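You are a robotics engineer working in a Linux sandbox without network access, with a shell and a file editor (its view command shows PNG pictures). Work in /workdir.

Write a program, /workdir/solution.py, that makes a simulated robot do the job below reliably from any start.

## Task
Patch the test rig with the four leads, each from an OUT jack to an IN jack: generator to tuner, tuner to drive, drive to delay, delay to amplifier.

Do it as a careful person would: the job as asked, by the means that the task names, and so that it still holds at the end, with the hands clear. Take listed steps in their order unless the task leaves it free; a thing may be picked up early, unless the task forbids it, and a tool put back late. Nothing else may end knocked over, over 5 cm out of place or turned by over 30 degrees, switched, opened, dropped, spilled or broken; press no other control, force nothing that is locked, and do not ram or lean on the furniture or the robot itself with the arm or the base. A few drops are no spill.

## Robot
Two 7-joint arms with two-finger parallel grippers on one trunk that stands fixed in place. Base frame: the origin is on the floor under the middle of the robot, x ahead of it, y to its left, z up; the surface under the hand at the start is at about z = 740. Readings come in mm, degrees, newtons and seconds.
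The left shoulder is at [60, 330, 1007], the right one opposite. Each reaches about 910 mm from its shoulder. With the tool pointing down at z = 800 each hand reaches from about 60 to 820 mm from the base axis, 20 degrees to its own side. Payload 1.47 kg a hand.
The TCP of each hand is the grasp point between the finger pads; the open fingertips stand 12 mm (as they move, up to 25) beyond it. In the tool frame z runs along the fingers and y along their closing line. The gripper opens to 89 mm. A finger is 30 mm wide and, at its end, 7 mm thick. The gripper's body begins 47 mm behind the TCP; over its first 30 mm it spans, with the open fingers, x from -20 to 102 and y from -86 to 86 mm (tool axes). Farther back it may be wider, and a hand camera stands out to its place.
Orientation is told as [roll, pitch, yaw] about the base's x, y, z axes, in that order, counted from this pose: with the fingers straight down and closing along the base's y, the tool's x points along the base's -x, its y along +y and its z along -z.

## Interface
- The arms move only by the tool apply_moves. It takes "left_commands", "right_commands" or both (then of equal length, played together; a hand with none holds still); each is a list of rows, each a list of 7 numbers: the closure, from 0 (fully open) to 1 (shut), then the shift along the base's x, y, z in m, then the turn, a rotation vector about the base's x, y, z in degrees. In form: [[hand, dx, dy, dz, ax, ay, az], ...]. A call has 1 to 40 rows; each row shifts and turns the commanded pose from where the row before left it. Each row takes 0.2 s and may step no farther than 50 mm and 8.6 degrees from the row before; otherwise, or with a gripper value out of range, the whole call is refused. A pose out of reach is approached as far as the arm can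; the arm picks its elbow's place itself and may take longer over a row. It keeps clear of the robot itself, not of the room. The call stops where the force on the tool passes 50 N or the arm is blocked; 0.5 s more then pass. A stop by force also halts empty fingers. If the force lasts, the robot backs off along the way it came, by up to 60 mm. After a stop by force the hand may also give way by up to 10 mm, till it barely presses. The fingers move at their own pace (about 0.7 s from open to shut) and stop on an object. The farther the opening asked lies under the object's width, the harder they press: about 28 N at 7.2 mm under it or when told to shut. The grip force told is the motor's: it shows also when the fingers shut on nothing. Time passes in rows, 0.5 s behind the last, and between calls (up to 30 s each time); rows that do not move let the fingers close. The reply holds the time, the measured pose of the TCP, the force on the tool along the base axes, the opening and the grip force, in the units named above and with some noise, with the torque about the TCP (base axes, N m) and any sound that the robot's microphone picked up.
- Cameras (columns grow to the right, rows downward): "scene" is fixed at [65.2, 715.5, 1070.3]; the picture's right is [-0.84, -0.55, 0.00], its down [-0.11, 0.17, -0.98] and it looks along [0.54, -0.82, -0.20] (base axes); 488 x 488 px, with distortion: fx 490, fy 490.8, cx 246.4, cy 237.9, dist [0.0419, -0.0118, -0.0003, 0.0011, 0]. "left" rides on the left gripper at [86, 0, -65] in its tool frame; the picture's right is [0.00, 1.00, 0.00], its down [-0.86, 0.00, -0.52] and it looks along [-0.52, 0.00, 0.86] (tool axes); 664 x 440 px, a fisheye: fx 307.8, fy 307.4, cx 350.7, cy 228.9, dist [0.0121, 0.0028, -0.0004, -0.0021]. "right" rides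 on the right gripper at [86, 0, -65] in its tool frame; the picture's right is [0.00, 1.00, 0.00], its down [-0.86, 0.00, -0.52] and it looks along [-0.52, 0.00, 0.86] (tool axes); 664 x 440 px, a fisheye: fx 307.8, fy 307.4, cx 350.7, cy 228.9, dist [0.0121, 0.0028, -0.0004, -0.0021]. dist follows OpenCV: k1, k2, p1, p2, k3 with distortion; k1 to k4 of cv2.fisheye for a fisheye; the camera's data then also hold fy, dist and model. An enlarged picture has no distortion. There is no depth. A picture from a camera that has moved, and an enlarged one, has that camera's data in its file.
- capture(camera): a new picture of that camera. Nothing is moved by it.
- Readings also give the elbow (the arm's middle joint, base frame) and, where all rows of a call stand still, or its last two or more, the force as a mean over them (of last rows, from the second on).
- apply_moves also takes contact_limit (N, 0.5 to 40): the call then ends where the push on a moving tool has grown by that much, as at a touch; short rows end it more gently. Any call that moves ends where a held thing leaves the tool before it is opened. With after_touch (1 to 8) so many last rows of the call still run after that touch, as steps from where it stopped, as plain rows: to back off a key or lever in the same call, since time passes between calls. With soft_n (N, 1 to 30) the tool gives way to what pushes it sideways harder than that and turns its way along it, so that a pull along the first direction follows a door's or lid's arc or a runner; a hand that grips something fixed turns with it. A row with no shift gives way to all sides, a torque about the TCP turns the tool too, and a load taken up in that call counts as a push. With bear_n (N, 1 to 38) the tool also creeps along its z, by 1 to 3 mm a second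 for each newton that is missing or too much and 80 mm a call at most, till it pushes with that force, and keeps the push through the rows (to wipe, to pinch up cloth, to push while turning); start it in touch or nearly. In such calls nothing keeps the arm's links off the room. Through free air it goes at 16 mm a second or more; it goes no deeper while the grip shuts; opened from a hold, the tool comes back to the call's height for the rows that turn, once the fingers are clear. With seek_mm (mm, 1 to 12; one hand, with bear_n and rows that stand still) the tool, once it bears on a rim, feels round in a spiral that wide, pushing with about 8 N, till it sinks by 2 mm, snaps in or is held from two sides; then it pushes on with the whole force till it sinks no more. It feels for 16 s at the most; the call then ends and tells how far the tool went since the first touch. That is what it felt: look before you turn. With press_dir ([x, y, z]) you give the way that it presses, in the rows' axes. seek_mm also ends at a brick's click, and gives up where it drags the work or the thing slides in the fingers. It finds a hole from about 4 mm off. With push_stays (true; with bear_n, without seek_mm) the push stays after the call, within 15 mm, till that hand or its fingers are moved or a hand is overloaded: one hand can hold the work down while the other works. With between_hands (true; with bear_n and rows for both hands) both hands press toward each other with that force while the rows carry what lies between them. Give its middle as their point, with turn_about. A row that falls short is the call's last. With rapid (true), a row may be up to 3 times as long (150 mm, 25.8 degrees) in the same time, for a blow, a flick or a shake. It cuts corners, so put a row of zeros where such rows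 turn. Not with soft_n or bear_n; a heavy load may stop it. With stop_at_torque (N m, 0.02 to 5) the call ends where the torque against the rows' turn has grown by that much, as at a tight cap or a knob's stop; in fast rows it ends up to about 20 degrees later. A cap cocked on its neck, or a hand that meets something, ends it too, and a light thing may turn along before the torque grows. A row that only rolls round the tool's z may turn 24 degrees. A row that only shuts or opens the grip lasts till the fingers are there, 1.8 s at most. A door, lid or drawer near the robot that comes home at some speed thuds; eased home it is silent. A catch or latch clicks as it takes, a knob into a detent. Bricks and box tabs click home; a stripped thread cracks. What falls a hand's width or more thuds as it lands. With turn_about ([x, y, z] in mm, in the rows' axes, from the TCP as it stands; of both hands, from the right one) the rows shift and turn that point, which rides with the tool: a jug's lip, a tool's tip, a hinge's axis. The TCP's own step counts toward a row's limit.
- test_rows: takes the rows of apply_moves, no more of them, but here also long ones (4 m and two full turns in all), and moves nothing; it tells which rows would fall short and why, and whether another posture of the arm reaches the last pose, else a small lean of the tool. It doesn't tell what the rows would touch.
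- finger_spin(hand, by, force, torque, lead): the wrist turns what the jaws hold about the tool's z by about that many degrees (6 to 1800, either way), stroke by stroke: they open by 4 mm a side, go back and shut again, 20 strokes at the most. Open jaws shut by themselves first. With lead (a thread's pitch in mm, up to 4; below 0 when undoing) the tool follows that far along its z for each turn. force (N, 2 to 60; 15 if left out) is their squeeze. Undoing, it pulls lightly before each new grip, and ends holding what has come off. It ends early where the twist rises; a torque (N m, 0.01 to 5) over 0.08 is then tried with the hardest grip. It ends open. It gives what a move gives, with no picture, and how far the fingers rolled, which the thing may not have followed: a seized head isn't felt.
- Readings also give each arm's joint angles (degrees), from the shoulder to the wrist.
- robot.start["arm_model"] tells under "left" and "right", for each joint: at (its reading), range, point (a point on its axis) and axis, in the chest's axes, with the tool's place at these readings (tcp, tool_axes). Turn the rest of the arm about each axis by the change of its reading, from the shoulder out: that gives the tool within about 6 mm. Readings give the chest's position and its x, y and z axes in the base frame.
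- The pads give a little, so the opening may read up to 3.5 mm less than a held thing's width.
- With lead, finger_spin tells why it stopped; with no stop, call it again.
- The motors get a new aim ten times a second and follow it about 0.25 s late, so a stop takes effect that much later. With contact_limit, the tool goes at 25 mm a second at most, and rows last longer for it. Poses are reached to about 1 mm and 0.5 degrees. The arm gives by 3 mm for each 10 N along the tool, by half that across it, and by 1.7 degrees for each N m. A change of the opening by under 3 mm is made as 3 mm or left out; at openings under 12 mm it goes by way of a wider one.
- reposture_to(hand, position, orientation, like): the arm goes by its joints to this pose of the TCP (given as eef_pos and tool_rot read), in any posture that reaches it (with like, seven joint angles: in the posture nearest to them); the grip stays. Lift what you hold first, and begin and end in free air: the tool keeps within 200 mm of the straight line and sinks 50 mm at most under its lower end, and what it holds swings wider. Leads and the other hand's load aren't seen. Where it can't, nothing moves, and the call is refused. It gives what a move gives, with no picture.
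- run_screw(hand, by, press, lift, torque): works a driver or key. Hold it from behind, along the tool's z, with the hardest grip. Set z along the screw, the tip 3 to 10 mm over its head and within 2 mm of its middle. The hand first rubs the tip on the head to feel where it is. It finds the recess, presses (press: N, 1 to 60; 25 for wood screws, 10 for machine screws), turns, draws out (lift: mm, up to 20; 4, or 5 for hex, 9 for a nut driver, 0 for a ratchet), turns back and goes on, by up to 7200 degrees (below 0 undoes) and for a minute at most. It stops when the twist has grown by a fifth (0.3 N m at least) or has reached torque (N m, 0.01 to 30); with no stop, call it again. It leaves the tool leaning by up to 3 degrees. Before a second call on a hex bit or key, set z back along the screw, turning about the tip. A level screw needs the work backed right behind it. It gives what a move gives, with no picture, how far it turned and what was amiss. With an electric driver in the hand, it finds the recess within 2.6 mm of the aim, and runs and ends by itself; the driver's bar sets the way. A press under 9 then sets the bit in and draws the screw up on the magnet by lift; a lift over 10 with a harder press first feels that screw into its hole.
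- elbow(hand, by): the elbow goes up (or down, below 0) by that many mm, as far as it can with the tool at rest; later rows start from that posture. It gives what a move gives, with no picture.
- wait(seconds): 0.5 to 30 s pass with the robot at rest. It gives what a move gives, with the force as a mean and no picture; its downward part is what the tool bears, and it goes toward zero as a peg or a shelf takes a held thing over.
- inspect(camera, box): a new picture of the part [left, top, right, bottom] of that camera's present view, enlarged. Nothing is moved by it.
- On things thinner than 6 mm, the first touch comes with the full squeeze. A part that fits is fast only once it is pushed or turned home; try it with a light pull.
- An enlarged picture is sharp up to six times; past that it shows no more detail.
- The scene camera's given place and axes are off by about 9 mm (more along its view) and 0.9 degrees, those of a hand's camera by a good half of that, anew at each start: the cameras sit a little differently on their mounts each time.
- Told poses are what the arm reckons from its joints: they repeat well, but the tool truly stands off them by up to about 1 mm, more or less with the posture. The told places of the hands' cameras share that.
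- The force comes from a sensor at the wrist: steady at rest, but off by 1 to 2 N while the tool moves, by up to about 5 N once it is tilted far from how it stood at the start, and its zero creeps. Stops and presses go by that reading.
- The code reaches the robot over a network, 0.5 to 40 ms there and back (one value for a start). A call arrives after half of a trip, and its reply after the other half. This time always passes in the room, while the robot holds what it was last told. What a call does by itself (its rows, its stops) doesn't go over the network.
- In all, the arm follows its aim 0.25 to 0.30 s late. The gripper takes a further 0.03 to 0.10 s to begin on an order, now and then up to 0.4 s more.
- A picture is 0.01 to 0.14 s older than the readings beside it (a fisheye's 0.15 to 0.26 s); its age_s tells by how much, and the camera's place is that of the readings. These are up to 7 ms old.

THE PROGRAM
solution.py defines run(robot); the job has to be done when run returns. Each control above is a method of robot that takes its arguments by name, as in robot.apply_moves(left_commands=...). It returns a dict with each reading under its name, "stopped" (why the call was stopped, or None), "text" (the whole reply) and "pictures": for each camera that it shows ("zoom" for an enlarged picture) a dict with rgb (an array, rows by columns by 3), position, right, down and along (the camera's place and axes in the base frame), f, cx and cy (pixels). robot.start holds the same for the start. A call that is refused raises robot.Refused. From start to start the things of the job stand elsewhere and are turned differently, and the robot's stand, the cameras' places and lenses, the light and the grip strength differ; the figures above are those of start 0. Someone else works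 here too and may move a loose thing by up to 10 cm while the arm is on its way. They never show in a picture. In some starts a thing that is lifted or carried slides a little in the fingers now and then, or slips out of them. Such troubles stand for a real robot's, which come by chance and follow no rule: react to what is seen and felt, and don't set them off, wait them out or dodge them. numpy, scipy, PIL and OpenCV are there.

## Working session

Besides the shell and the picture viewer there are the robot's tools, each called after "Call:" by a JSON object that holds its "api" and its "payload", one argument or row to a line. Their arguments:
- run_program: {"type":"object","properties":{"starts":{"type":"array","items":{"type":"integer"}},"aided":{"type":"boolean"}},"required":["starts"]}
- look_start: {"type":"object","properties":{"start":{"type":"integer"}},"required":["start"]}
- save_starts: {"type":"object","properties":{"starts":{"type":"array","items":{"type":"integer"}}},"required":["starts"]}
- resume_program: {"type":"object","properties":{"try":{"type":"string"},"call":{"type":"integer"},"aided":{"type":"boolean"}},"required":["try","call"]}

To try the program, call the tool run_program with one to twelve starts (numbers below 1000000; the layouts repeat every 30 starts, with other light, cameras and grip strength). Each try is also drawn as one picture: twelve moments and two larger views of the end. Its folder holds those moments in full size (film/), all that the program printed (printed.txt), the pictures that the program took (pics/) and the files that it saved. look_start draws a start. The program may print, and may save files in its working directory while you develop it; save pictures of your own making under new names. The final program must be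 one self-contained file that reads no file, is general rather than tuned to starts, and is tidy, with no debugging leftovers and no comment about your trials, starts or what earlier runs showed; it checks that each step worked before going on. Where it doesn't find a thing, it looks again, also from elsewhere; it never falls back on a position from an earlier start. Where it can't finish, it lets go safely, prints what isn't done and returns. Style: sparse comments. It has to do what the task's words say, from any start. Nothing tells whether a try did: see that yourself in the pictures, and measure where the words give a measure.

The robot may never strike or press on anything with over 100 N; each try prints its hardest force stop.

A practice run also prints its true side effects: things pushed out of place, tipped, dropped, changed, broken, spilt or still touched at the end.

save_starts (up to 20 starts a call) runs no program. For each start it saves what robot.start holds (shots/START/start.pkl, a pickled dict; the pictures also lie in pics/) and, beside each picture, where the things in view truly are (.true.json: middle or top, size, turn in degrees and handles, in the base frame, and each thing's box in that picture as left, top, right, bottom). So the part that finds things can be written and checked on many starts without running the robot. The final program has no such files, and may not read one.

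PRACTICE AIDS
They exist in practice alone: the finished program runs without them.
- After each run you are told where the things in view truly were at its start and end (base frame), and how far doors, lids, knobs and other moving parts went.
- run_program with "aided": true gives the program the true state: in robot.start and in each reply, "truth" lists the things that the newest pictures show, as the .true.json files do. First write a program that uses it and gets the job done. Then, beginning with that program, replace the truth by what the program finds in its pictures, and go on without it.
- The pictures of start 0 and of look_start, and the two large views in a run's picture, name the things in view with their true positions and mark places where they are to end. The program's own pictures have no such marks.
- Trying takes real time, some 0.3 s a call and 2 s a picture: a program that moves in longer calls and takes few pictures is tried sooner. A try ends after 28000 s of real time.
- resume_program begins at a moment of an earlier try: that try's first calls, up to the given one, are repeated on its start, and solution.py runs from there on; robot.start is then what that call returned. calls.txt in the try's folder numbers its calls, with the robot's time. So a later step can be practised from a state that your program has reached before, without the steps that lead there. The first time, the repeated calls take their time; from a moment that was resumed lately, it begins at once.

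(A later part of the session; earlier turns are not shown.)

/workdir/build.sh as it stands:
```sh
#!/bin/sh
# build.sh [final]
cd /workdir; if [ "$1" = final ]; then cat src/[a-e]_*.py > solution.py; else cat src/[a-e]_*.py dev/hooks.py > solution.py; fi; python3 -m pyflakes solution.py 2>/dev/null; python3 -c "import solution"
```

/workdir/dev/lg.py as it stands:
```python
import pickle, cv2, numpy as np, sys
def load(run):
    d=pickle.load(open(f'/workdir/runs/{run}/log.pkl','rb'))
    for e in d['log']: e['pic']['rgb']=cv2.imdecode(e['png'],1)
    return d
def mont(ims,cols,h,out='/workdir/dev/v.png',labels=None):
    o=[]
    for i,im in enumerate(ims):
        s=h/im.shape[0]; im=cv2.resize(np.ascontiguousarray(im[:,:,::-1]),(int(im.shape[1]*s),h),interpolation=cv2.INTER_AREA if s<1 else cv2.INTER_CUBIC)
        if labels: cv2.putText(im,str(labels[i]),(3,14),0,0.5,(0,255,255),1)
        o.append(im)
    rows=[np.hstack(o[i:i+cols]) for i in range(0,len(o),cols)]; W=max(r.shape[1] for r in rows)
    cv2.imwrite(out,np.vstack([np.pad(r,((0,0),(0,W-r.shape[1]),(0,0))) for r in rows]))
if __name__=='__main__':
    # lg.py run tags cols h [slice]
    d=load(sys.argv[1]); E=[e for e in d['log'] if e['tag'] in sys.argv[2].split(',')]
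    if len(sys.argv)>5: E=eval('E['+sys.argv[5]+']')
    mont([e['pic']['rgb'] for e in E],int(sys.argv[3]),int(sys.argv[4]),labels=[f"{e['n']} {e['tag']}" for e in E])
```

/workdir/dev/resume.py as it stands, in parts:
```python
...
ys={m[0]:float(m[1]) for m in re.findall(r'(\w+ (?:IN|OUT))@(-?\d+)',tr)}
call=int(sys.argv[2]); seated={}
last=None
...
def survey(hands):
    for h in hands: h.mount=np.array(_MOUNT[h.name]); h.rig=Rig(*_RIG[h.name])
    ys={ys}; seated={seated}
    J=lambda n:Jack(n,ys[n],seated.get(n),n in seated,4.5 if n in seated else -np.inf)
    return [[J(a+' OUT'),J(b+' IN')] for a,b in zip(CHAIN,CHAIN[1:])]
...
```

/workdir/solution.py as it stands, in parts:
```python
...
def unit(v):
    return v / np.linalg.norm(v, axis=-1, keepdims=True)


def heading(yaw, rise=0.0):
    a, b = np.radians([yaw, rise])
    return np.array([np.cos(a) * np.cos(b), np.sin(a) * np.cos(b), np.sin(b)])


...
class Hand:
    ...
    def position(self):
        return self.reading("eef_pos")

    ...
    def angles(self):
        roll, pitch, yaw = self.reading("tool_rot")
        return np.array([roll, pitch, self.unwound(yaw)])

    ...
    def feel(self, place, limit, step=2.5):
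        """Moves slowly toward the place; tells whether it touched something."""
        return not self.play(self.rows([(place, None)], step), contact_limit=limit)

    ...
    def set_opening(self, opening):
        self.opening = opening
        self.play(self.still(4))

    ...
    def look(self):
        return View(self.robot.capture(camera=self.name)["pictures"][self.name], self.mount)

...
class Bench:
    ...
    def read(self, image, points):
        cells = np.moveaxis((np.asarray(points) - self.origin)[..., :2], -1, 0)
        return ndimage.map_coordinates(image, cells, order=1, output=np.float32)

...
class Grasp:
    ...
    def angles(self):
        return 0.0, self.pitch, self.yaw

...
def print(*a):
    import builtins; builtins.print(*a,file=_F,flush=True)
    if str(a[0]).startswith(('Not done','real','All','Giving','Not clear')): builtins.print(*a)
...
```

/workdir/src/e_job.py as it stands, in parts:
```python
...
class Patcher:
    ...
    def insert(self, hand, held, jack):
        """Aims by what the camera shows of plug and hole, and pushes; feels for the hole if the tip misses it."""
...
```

```bash
cd /workdir && ls runs/030_start72/film | head -20; python3 - <<'E'
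import sys; sys.path.insert(0,'dev')
from lg import *
ims=[];lab=[]
for r,lo,hi in (('030_start74',246,282),):
    d=load(r)
    for e in d['log']:
        if lo<=e['n']<=hi and e['tag'] in('study','take_plug','take_cable'): ims.append(e['pic']['rgb']);lab.append(f"{r[-2:]} {e['n']}")
f=cv2.imread('runs/030_start72/film.png')[600:,:,::-1]
mont(ims,4,320,labels=lab)
a=cv2.imread('dev/v.png'); cv2.imwrite('dev/v.png',np.vstack([a,f[:,:,::-1]]))
E
```

```text
00_0s.png
01_40s.png
02_94s.png
03_146s.png
04_207s.png
05_294s.png
06_451s.png
07_628s.png
08_773s.png
09_910s.png
10_1125s.png
11_1279s.png
```

View /workdir/dev/v.png

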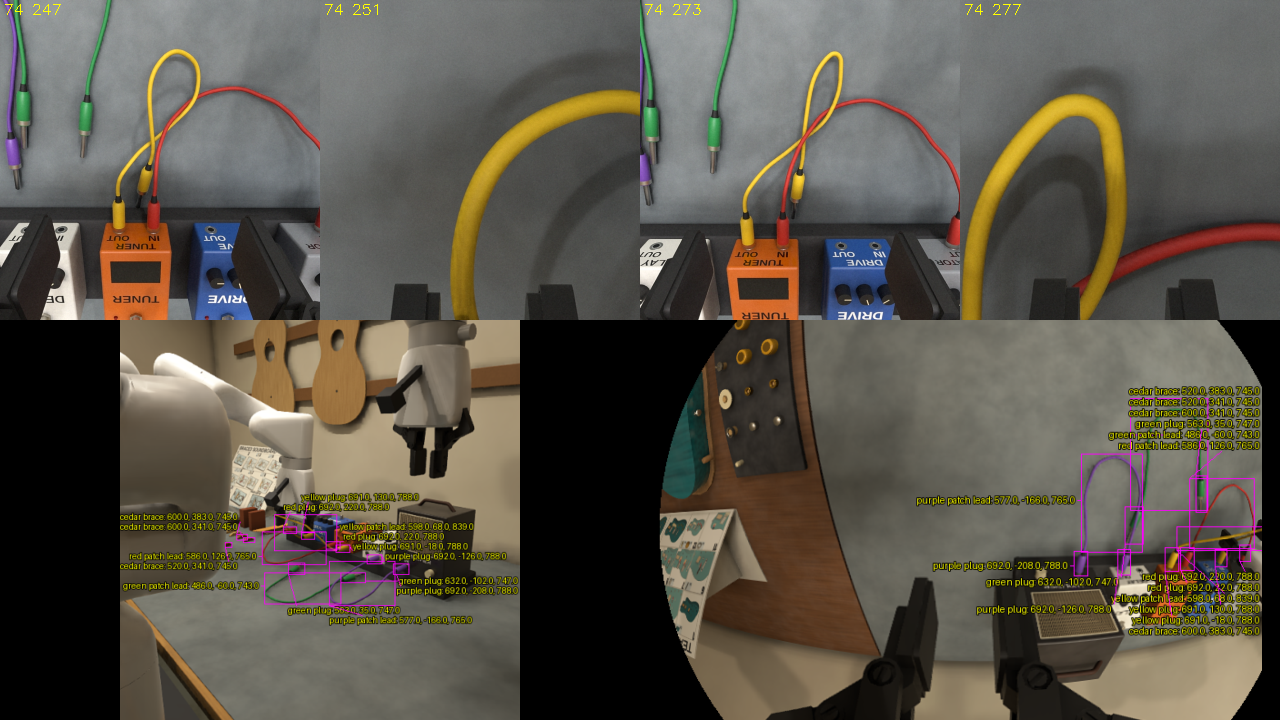

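```bash
cd /workdir && cat > dev/exp_unhook.py <<'E'

def _exp(robot):
    hands=[Hand(robot,'right'),Hand(robot,'left')]; survey(hands); h=hands[1]; h.opening=0
    def show(l,pic=True):
        print(l,h.position,h.angles,'F',h.load[0],'w',h.width)
        if pic: h.look()
    show('start')
    h.feel(h.position+15*heading(h.angles[2]),8); show('slack')
    h.set_opening(26); show('open')
    for i in range(14):
        t=h.feel(np.array([*h.position[:2],1000]),4,5.0); show('rise %s'%t)
        if not t: break
        F=h.load[0]*[1,1,0]
        if np.linalg.norm(F)>1.0:
            h.feel(h.position+20*unit(F),8,5.0); show('yield',False)
_run=_exp
E
python3 dev/resume.py 030_start74 256; cat dev/exp_unhook.py >> solution.py
```

```text
{'tuner IN': 'red', 'generator OUT': 'red', 'tuner OUT': 'yellow'}
```

Call:
{"api": "resume_program", "payload": {
  "try": "030_start74",
  "call": 256
}}

```text
start 74: the program ran to its end; ended at 438 s after 3 calls; force stops 0; side effects: yellow patch is still touched; picture: runs/031_start74/film.png
truly, at the start (base frame, mm): red patch lead middle [485.0, 157.0, 745.0]; red plug middle [596.0, 216.0, 747.0], turned -79.0 degrees; red plug middle [606.0, 145.0, 747.0], turned -79.0 degrees; yellow patch lead middle [505.0, 65.0, 744.0]; yellow plug middle [629.0, 66.0, 747.0], turned -104.0 degrees; yellow plug middle [610.0, -1.0, 747.0], turned -106.0 degrees; green patch lead middle [465.0, -73.0, 743.0]; green plug middle [587.0, -58.0, 747.0], turned -99.0 degrees; green plug middle [576.0, -127.0, 747.0], turned -99.0 degrees; purple patch lead middle [479.0, -203.0, 743.0]; purple plug middle [600.0, -181.0, 747.0], turned -96.0 degrees; purple plug middle [593.0, -251.0, 747.0], turned -96.0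 degrees; cedar brace middle [520.0, 341.0, 745.0], turned 0.0 degrees
truly, at the end (base frame, mm): red patch lead middle [589.0, 102.0, 771.0]; red plug middle [692.0, 220.0, 788.0], turned -89.0 degrees; red plug middle [692.0, 22.0, 788.0], turned -90.0 degrees; yellow patch lead middle [549.0, 31.0, 770.0]; yellow plug middle [621.0, 17.0, 757.0], turned 84.0 degrees; yellow plug middle [692.0, -17.0, 788.0], turned 89.0 degrees; green patch lead middle [465.0, -73.0, 743.0]; green plug middle [587.0, -58.0, 747.0], turned -99.0 degrees; green plug middle [576.0, -127.0, 747.0], turned -99.0 degrees; purple patch lead middle [497.0, -173.0, 743.0]; purple plug middle [630.0, -147.0, 747.0], turned -93.0 degrees; purple plug middle [594.0, -251.0, 747.0], turned -107.0 degrees; cedar brace middle [520.0, 341.0, 745.0], turned 0.0 degrees; cedar brace middle [600.0, 341.0, 745.0], turned 0.0 degrees; cedar brace middle [520.0, 383.0, 745.0], turned 0.0 degrees; cedar brace middle [600.0, 383.0, 745.0], turned 0.0 degrees
Giving up CRASH KeyError('amplifier IN')
real 0 calls 0
```

```bash
cd /workdir && python3 - <<'E'
s=open('dev/resume.py').read()
s=s.replace("call=int(","NOM={'generator OUT':220,'drive IN':130,'drive OUT':90,'tuner IN':22,'tuner OUT':-18,'delay IN':-86,'delay OUT':-126,'amplifier IN':-208}\nsh=sum(ys[k]-NOM[k] for k in ys)/len(ys); ys={k:ys.get(k,NOM[k]+sh) for k in NOM}\ncall=int(")
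open('dev/resume.py','w').write(s)
E
python3 dev/resume.py 030_start74 256; cat dev/exp_unhook.py >> solution.py
```

```text
{'tuner IN': 'red', 'generator OUT': 'red', 'tuner OUT': 'yellow'}
```

Call:
{"api": "resume_program", "payload": {
  "try": "030_start74",
  "call": 256
}}

```text
start 74: the program ran to its end; ended at 452 s after 11 calls; force stops 0; side effects: none; picture: runs/032_start74/film.png
truly, at the start (base frame, mm): red patch lead middle [485.0, 157.0, 745.0]; red plug middle [596.0, 216.0, 747.0], turned -79.0 degrees; red plug middle [606.0, 145.0, 747.0], turned -79.0 degrees; yellow patch lead middle [505.0, 65.0, 744.0]; yellow plug middle [629.0, 66.0, 747.0], turned -104.0 degrees; yellow plug middle [610.0, -1.0, 747.0], turned -106.0 degrees; green patch lead middle [465.0, -73.0, 743.0]; green plug middle [587.0, -58.0, 747.0], turned -99.0 degrees; green plug middle [576.0, -127.0, 747.0], turned -99.0 degrees; purple patch lead middle [479.0, -203.0, 743.0]; purple plug middle [600.0, -181.0, 747.0], turned -96.0 degrees; purple plug middle [593.0, -251.0, 747.0], turned -96.0 degrees; cedar brace middle [520.0, 341.0, 745.0], turned 0.0 degrees
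truly, at the end (base frame, mm): red patch lead middle [587.0, 113.0, 764.0]; red plug middle [692.0, 220.0, 788.0], turned -89.0 degrees; red plug middle [692.0, 22.0, 788.0], turned -90.0 degrees; yellow patch lead middle [562.0, 34.0, 761.0]; yellow plug middle [638.0, 18.0, 753.0], turned 81.0 degrees; yellow plug middle [692.0, -18.0, 788.0], turned 89.0 degrees; green patch lead middle [465.0, -73.0, 743.0]; green plug middle [587.0, -58.0, 747.0], turned -99.0 degrees; green plug middle [576.0, -127.0, 747.0], turned -99.0 degrees; purple patch lead middle [497.0, -173.0, 743.0]; purple plug middle [630.0, -147.0, 747.0], turned -93.0 degrees; purple plug middle [594.0, -251.0, 747.0], turned -107.0 degrees; cedar brace middle [520.0, 341.0, 745.0], turned 0.0 degrees; cedar brace middle [600.0, 341.0, 745.0], turned 0.0 degrees; cedar brace middle [520.0, 383.0, 745.0], turned 0.0 degrees; cedar brace middle [600.0, 383.0, 745.0], turned 0.0 degrees
real 16 calls 8
```

```bash
cd /workdir && grep -v "^  \[" runs/032_start74/trace.txt | cut -c1-150; python3 dev/lg.py 032_start74 show 3 300 ":9"
```

```text
start [483.7  51.5 774.4] [  0.3  -0.6 -33.1] F [ 3.3 -1.7  0.5] w 3.6
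slack [494.5  43.6 772.9] [  0.2  -0.3 -33. ] F [ 0.4 -0.1 -0.2] w 3.6
open [494.4  43.6 772.9] [  0.2  -0.3 -33. ] F [ 0.1 -0.2 -0.3] w 25.6
rise False [494.6  43.9 998.7] [  0.3  -0.3 -33. ] F [-0.1  0.1  0.2] w 25.6
real 16 calls 8
```

View /workdir/dev/v.png

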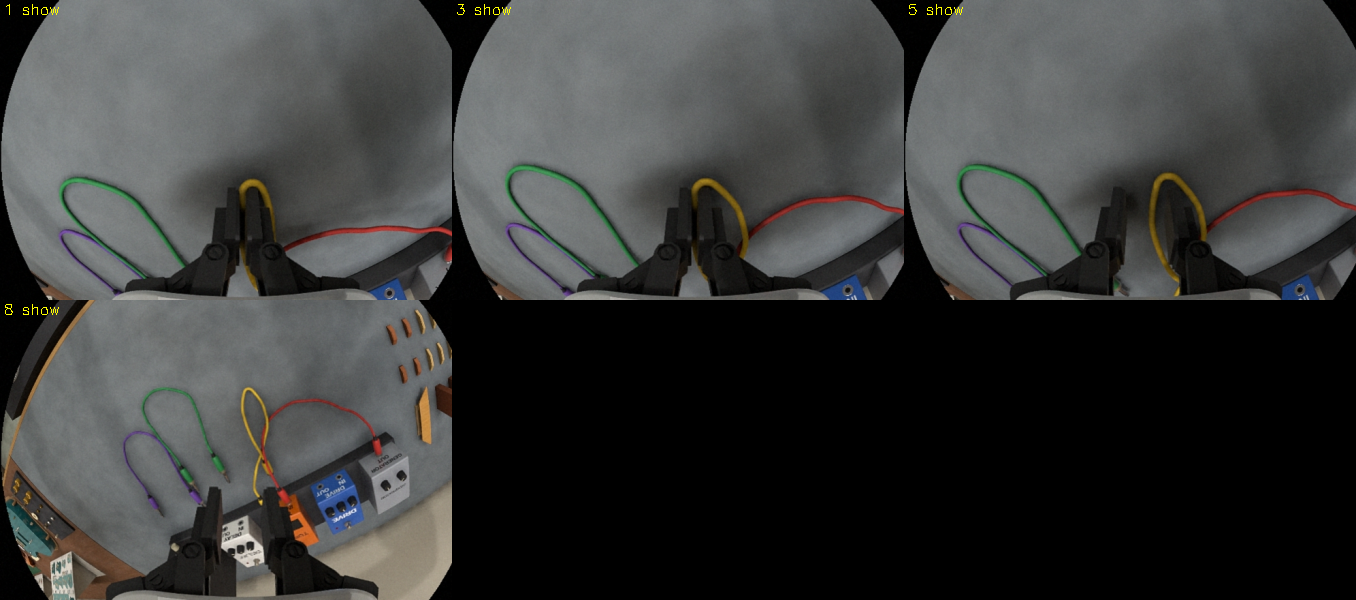

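```bash
cd /workdir && cat build.sh && wc -l src/*.py && cat src/a_core.py
```

```text
#!/bin/sh
# build.sh [final]
cd /workdir; if [ "$1" = final ]; then cat src/[a-e]_*.py > solution.py; else cat src/[a-e]_*.py dev/hooks.py > solution.py; fi; python3 -m pyflakes solution.py 2>/dev/null; python3 -c "import solution"
  275 src/a_core.py
  228 src/b_rig.py
  147 src/c_plugs.py
   56 src/d_held.py
  465 src/e_job.py
 1171 total
"""Patches the test rig: generator > tuner > drive > delay > amplifier."""
import itertools
from dataclasses import dataclass, replace

import cv2
import numpy as np
from scipy import ndimage
from scipy.optimize import least_squares, linear_sum_assignment
from scipy.spatial.distance import cdist
from scipy.spatial.transform import Rotation

CHAIN = ("generator", "tuner", "drive", "delay", "amplifier")
# Each lead's hue, how far that may be off, and its saturation.
COLOURS = {"red": (2, 11, 0.74), "yellow": (50, 12, 0.76), "green": (134, 30, 0.59), "purple": (272, 28, 0.5)}
UP = np.array([0.0, 0.0, 1.0])
BENCH = 740.0

# Sizes in mm. Places on a plug are counted from its middle toward its tip.
JACK_HEIGHT, JACK_PITCH, HOLE_RADIUS, BOARD_DEPTH = 48.0, 40.0, 3.5, 15.0
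PEDAL_HEIGHT, AMPLIFIER_HEIGHT = 95.0, 215.0
PLUG_RADIUS, PIN_RADIUS, CONE_RADIUS, CABLE_RADIUS = 6.9, 3.15, 3.8, 2.3
PLUG_TIP, PLUG_SHOULDER, BARREL_FRONT, GRASP_AT, BARREL_REAR, PLUG_TAIL = 38.0, 8.0, 2.5, -12.0, -29.5, -38.0

# The gripper and its camera, in the tool frame.
TOOL_DOWN = np.diag([-1.0, 1.0, -1.0])
FULL_OPENING, FINGER_HALF_WIDTH, FINGER_LENGTH = 89.0, 15.0, 25.2
FINGER_CORNER = np.array([15.0, 51.8, 10.5])
CAMERA_PLACE = np.array([86.0, 0.0, -65.0])
CAMERA_AXES = np.array([[0.0, -0.8557, -0.5175], [1.0, 0.0, 0.0], [0.0, -0.5175, 0.8557]])
HOME_POSTURE = [-85.0, 45.0, 110.0, 105.0, -42.0, 95.0, -150.0]
PITCH, AMPLIFIER_PITCH = -10.0, -22.0
CLEAR_HEIGHT, HOVER = BENCH + 140, 60.0
GRIPPER_CORNERS = np.array([(x, side * y, z) for side in (-1, 1) for x, y, z in (
    (-15, 18, 25), (15, 18, 25), (-20, 70, -47), (102, 70, -47), (-56, 35, -85), (102, 50, -85))], float)
PLUG_OPENING, CABLE_OPENING, FINGER_ROOM, OVER_CABLES = 20.0, 14.0, 8.0, 4.8
LEAD_SPAN, ENTERED, DEEPEST = 230.0, 9.0, 36.0

# Forces in N, and how the arm is let give way to a side load, in mm per N and degrees per N m.
CARRY_FORCE, PUSH_FORCE = 8.0, 36.0
GIVE, TURN_GIVE = np.array([0.0, 0.15, 0.3]), 1.7

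# How far a plug may be off a first guess: along, across and up in mm, to the side and up in degrees.
LYING = np.array([5.0, 5.0, 0.05, 8.0, 0.1])
SEATED = np.array([6.0, 1.5, 0.1, 2.0, 0.3])
HELD = np.array([1.0, 0.6, 0.5, 1.5, 0.7])
SLIPPED = np.array([3.0, 0.7, 2.5, 2.0, 5.0])


class Setback(Exception):
    """A step did not work; it can be tried again."""


def unit(v):
    return v / np.linalg.norm(v, axis=-1, keepdims=True)


def heading(yaw, rise=0.0):
    a, b = np.radians([yaw, rise])
    return np.array([np.cos(a) * np.cos(b), np.sin(a) * np.cos(b), np.sin(b)])


def wrap(angle):
    return (angle + 180.0) % 360.0 - 180.0


def tool_axes(angles):
    return Rotation.from_euler("xyz", angles, degrees=True).as_matrix() @ TOOL_DOWN


def disc(radius):
    span = np.arange(-int(radius), int(radius) + 1)
    return (np.hypot(span[:, None], span[None]) <= radius).astype(np.uint8)


class View:
    """A picture with its camera. The mount is the camera's true shift and turn on the hand."""

    def __init__(self, picture, mount=None):
        self.picture = picture
        self.rgb = picture.get("rgb")
        self.f = np.array([picture["f"], picture.get("fy", picture["f"])])
        self.centre = np.array([picture["cx"], picture["cy"]])
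        self.fisheye = picture["dist"] if picture.get("model") == "fisheye" else None
        self.position = np.array(picture["position"], float)
        self.axes = np.stack([picture["right"], picture["down"], picture["along"]], 1)
        if mount is not None:
            self.position = self.position + self.axes @ mount[:3]
            self.axes = self.axes @ Rotation.from_rotvec(mount[3:], degrees=True).as_matrix()

    def _bend(self, angle):
        return np.polyval([*self.fisheye[::-1], 1.0], angle ** 2)

    def project(self, points):
        local = (np.asarray(points, float) - self.position) @ self.axes
        if self.fisheye is None:
            scale = 1.0 / np.maximum(local[..., 2], 1e-3)
        else:
            radius = np.hypot(local[..., 0], local[..., 1]) + 1e-9
            angle = np.arctan2(radius, local[..., 2])
            scale = angle * self._bend(angle) / radius
        return local[..., :2] * scale[..., None] * self.f + self.centre

    def ray(self, pixels):
        flat = (np.asarray(pixels, float) - self.centre) / self.f
        depth = np.ones(flat.shape[:-1])
        if self.fisheye is not None:
            angle = radius = np.linalg.norm(flat, axis=-1) + 1e-9
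            for _ in range(6):
                angle = radius / self._bend(angle)
            depth = radius / np.tan(angle)
        return unit(np.concatenate([flat, depth[..., None]], -1) @ self.axes.T)

    def hit(self, pixels, point, normal):
        ray = self.ray(pixels)
        return self.position + ray * ((point - self.position) @ normal / (ray @ normal))[..., None]

    def shows(self, points):
        pixels = self.project(points)
        return np.all((pixels >= 1) & (pixels <= np.array(self.rgb.shape[1::-1]) - 2), -1)

    def sample(self, image, points):
        """The image's values at a two-dimensional array of points."""
        pixels = self.project(points).astype(np.float32)
        return cv2.remap(image, pixels, None, cv2.INTER_LINEAR, borderMode=cv2.BORDER_REPLICATE)

    def mm_per_pixel(self, point):
        return np.linalg.norm(point - self.position) / self.f[0]


class Hand:
    def __init__(self, robot, name):
        self.robot, self.name = robot, name
        self.side = 1 if name == "left" else -1
        self.reply = robot.start
        self.lens = robot.start["pictures"][name]
        self.opening = FULL_OPENING
        self.mount = np.zeros(6)
        self.rig = None
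        self.snapped = False

    def reading(self, what):
        return np.array(self.reply[f"{self.name}_{what}"], float)

    @property
    def position(self):
        return self.reading("eef_pos")

    @property
    def angles(self):
        roll, pitch, yaw = self.reading("tool_rot")
        return np.array([roll, pitch, self.unwound(yaw)])

    @property
    def axes(self):
        return tool_axes(self.angles)

    @property
    def width(self):
        return float(self.reading("grip_width"))

    @property
    def load(self):
        return np.array([self.reading("force"), self.reading("wrist_torque")])

    def unwound(self, yaw):
        """The wrist turns far one way and little the other; this is the yaw within its range."""
        return wrap(yaw - 105 * self.side) + 105 * self.side

    def rows(self, path, step=45.0, turn=8.0):
        closure = 1.0 - self.opening / FULL_OPENING
        rows, place, angles = [], self.position, self.angles
        for goal, goal_angles in path:
            goal_angles = angles if goal_angles is None else np.array(goal_angles, float)
            count = int(max(np.linalg.norm(goal - place) / step, np.abs(goal_angles - angles).sum() / turn)) + 1
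            frames = [tool_axes(a) for a in np.linspace(angles, goal_angles, count + 1)]
            for before, after in zip(frames, frames[1:]):
                spin = Rotation.from_matrix(after @ before.T).as_rotvec(degrees=True)
                rows.append([closure, *((goal - place) / count / 1000).tolist(), *spin.tolist()])
            place, angles = np.array(goal, float), goal_angles
        return rows

    def still(self, count):
        return [[1.0 - self.opening / FULL_OPENING] + [0.0] * 6] * count

    def play(self, rows, **options):
        """Plays the rows; tells whether they ran to their end."""
        for first in range(0, len(rows), 40):
            try:
                self.reply = self.robot.apply_moves(**{f"{self.name}_commands": rows[first:first + 40]}, **options)
            except self.robot.Refused as refusal:
                raise Setback(f"a move was refused: {refusal}") from refusal
            self.snapped |= any(line.startswith("heard") and "snap" in line for line in self.reply["text"].splitlines())
            if self.reply["stopped"]:
                return False
        return True

    def nudge(self, shift, turn=(0.0, 0.0, 0.0)):
        """One small step from the commanded pose, and a rest to read the load."""
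        closure = self.still(1)[0][0]
        return self.play([[closure, *(shift / 1000).tolist(), *np.clip(turn, -2, 2).tolist()]] + self.still(3))

    def follow(self, path, step=45.0, **options):
        """Goes through poses (place, angles or None) where nothing should be in the way."""
        place, angles = path[-1]
        for poses in (path, path[-1:]):
            if not self.play(self.rows(poses, step) + self.still(2), **options):
                break
            turned = 0.0 if angles is None else np.abs(self.angles - angles).max()
            if np.linalg.norm(self.position - place) < 3 and turned < 2:
                return
        raise Setback(f"the {self.name} hand did not get to {np.round(place)}: {self.reply['stopped'] or 'out of reach'}")

    def move(self, place, angles=None, step=45.0, **options):
        self.follow([(np.array(place, float), angles)], step, **options)

    def feel(self, place, limit, step=2.5):
        """Moves slowly toward the place; tells whether it touched something."""
        return not self.play(self.rows([(place, None)], step), contact_limit=limit)

    def insist(self, place, within):
        """Feels toward the place, more firmly each time that it is stopped farther off than within."""
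        for limit in (3, 8, 20):
            if not self.feel(place, limit, 3.0) or np.linalg.norm(self.position - place) < within:
                return

    def reaches(self, path):
        rows = self.rows(path, 150.0, 45.0)
        return len(rows) <= 40 and "fall short" not in self.robot.test_rows(**{f"{self.name}_commands": rows})["text"]

    def set_opening(self, opening):
        self.opening = opening
        self.play(self.still(4))

    def nominal_picture(self, place, axes):
        right, down, along = (axes @ CAMERA_AXES).T
        return dict(self.lens, position=place + axes @ CAMERA_PLACE, right=right, down=down, along=along)

    def look(self):
        return View(self.robot.capture(camera=self.name)["pictures"][self.name], self.mount)

    def zoom(self, point, half):
        """An enlarged picture round the point; half is half its width in pixels of the plain picture."""
        pixel = View(self.nominal_picture(self.position, self.axes), self.mount).project(point)
        u, v = np.clip(pixel, half, np.array(self.lens["rgb"].shape[1::-1]) - 1 - half).astype(int).tolist()
        reply = self.robot.inspect(camera=self.name, box=[u - half, v - half, u + half, v + half])
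        return View(reply["pictures"]["zoom"], self.mount)

    def rise(self):
        """Goes straight up to the clear height, and opens wider if a cable has caught on the fingers."""
        for wider in (12.0, 30.0, FULL_OPENING):
            if self.position[2] < CLEAR_HEIGHT - 5 and self.feel(np.array([*self.position[:2], CLEAR_HEIGHT]), CARRY_FORCE, 5.0):
                self.set_opening(min(self.opening + wider, FULL_OPENING))
        if self.position[2] < CLEAR_HEIGHT - 20:
            raise Setback(f"the {self.name} hand cannot rise")

    def travel(self, place, angles):
        """Goes to a pose by way of a height that is clear of the plugs and pedals."""
        self.rise()
        over = [(np.array([*place[:2], CLEAR_HEIGHT]), angles)] if place[2] < CLEAR_HEIGHT else []
        self.follow(over + [(np.array(place, float), angles)])

    def park(self):
        """Goes aside, in a posture with the elbow out, which leaves the wrist free to turn both ways."""
        place = np.array([500.0, 380.0 * self.side, BENCH + 320])
        if np.linalg.norm(self.position - place) > 15:
            self.rise()
            self.play(self.rows([(place, (0, 0, 0))]) + self.still(2))
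        if np.linalg.norm(self.position - place) > 15 or np.abs(self.reading("joint angles") - HOME_POSTURE).max() > 35:
            try:
                self.reply = self.robot.reposture_to(hand=self.name, position=place.tolist(), orientation=[0, 0, 0],
                                                     like=HOME_POSTURE)
            except self.robot.Refused as refusal:
                raise Setback(f"the {self.name} arm cannot get aside: {refusal}") from refusal
```

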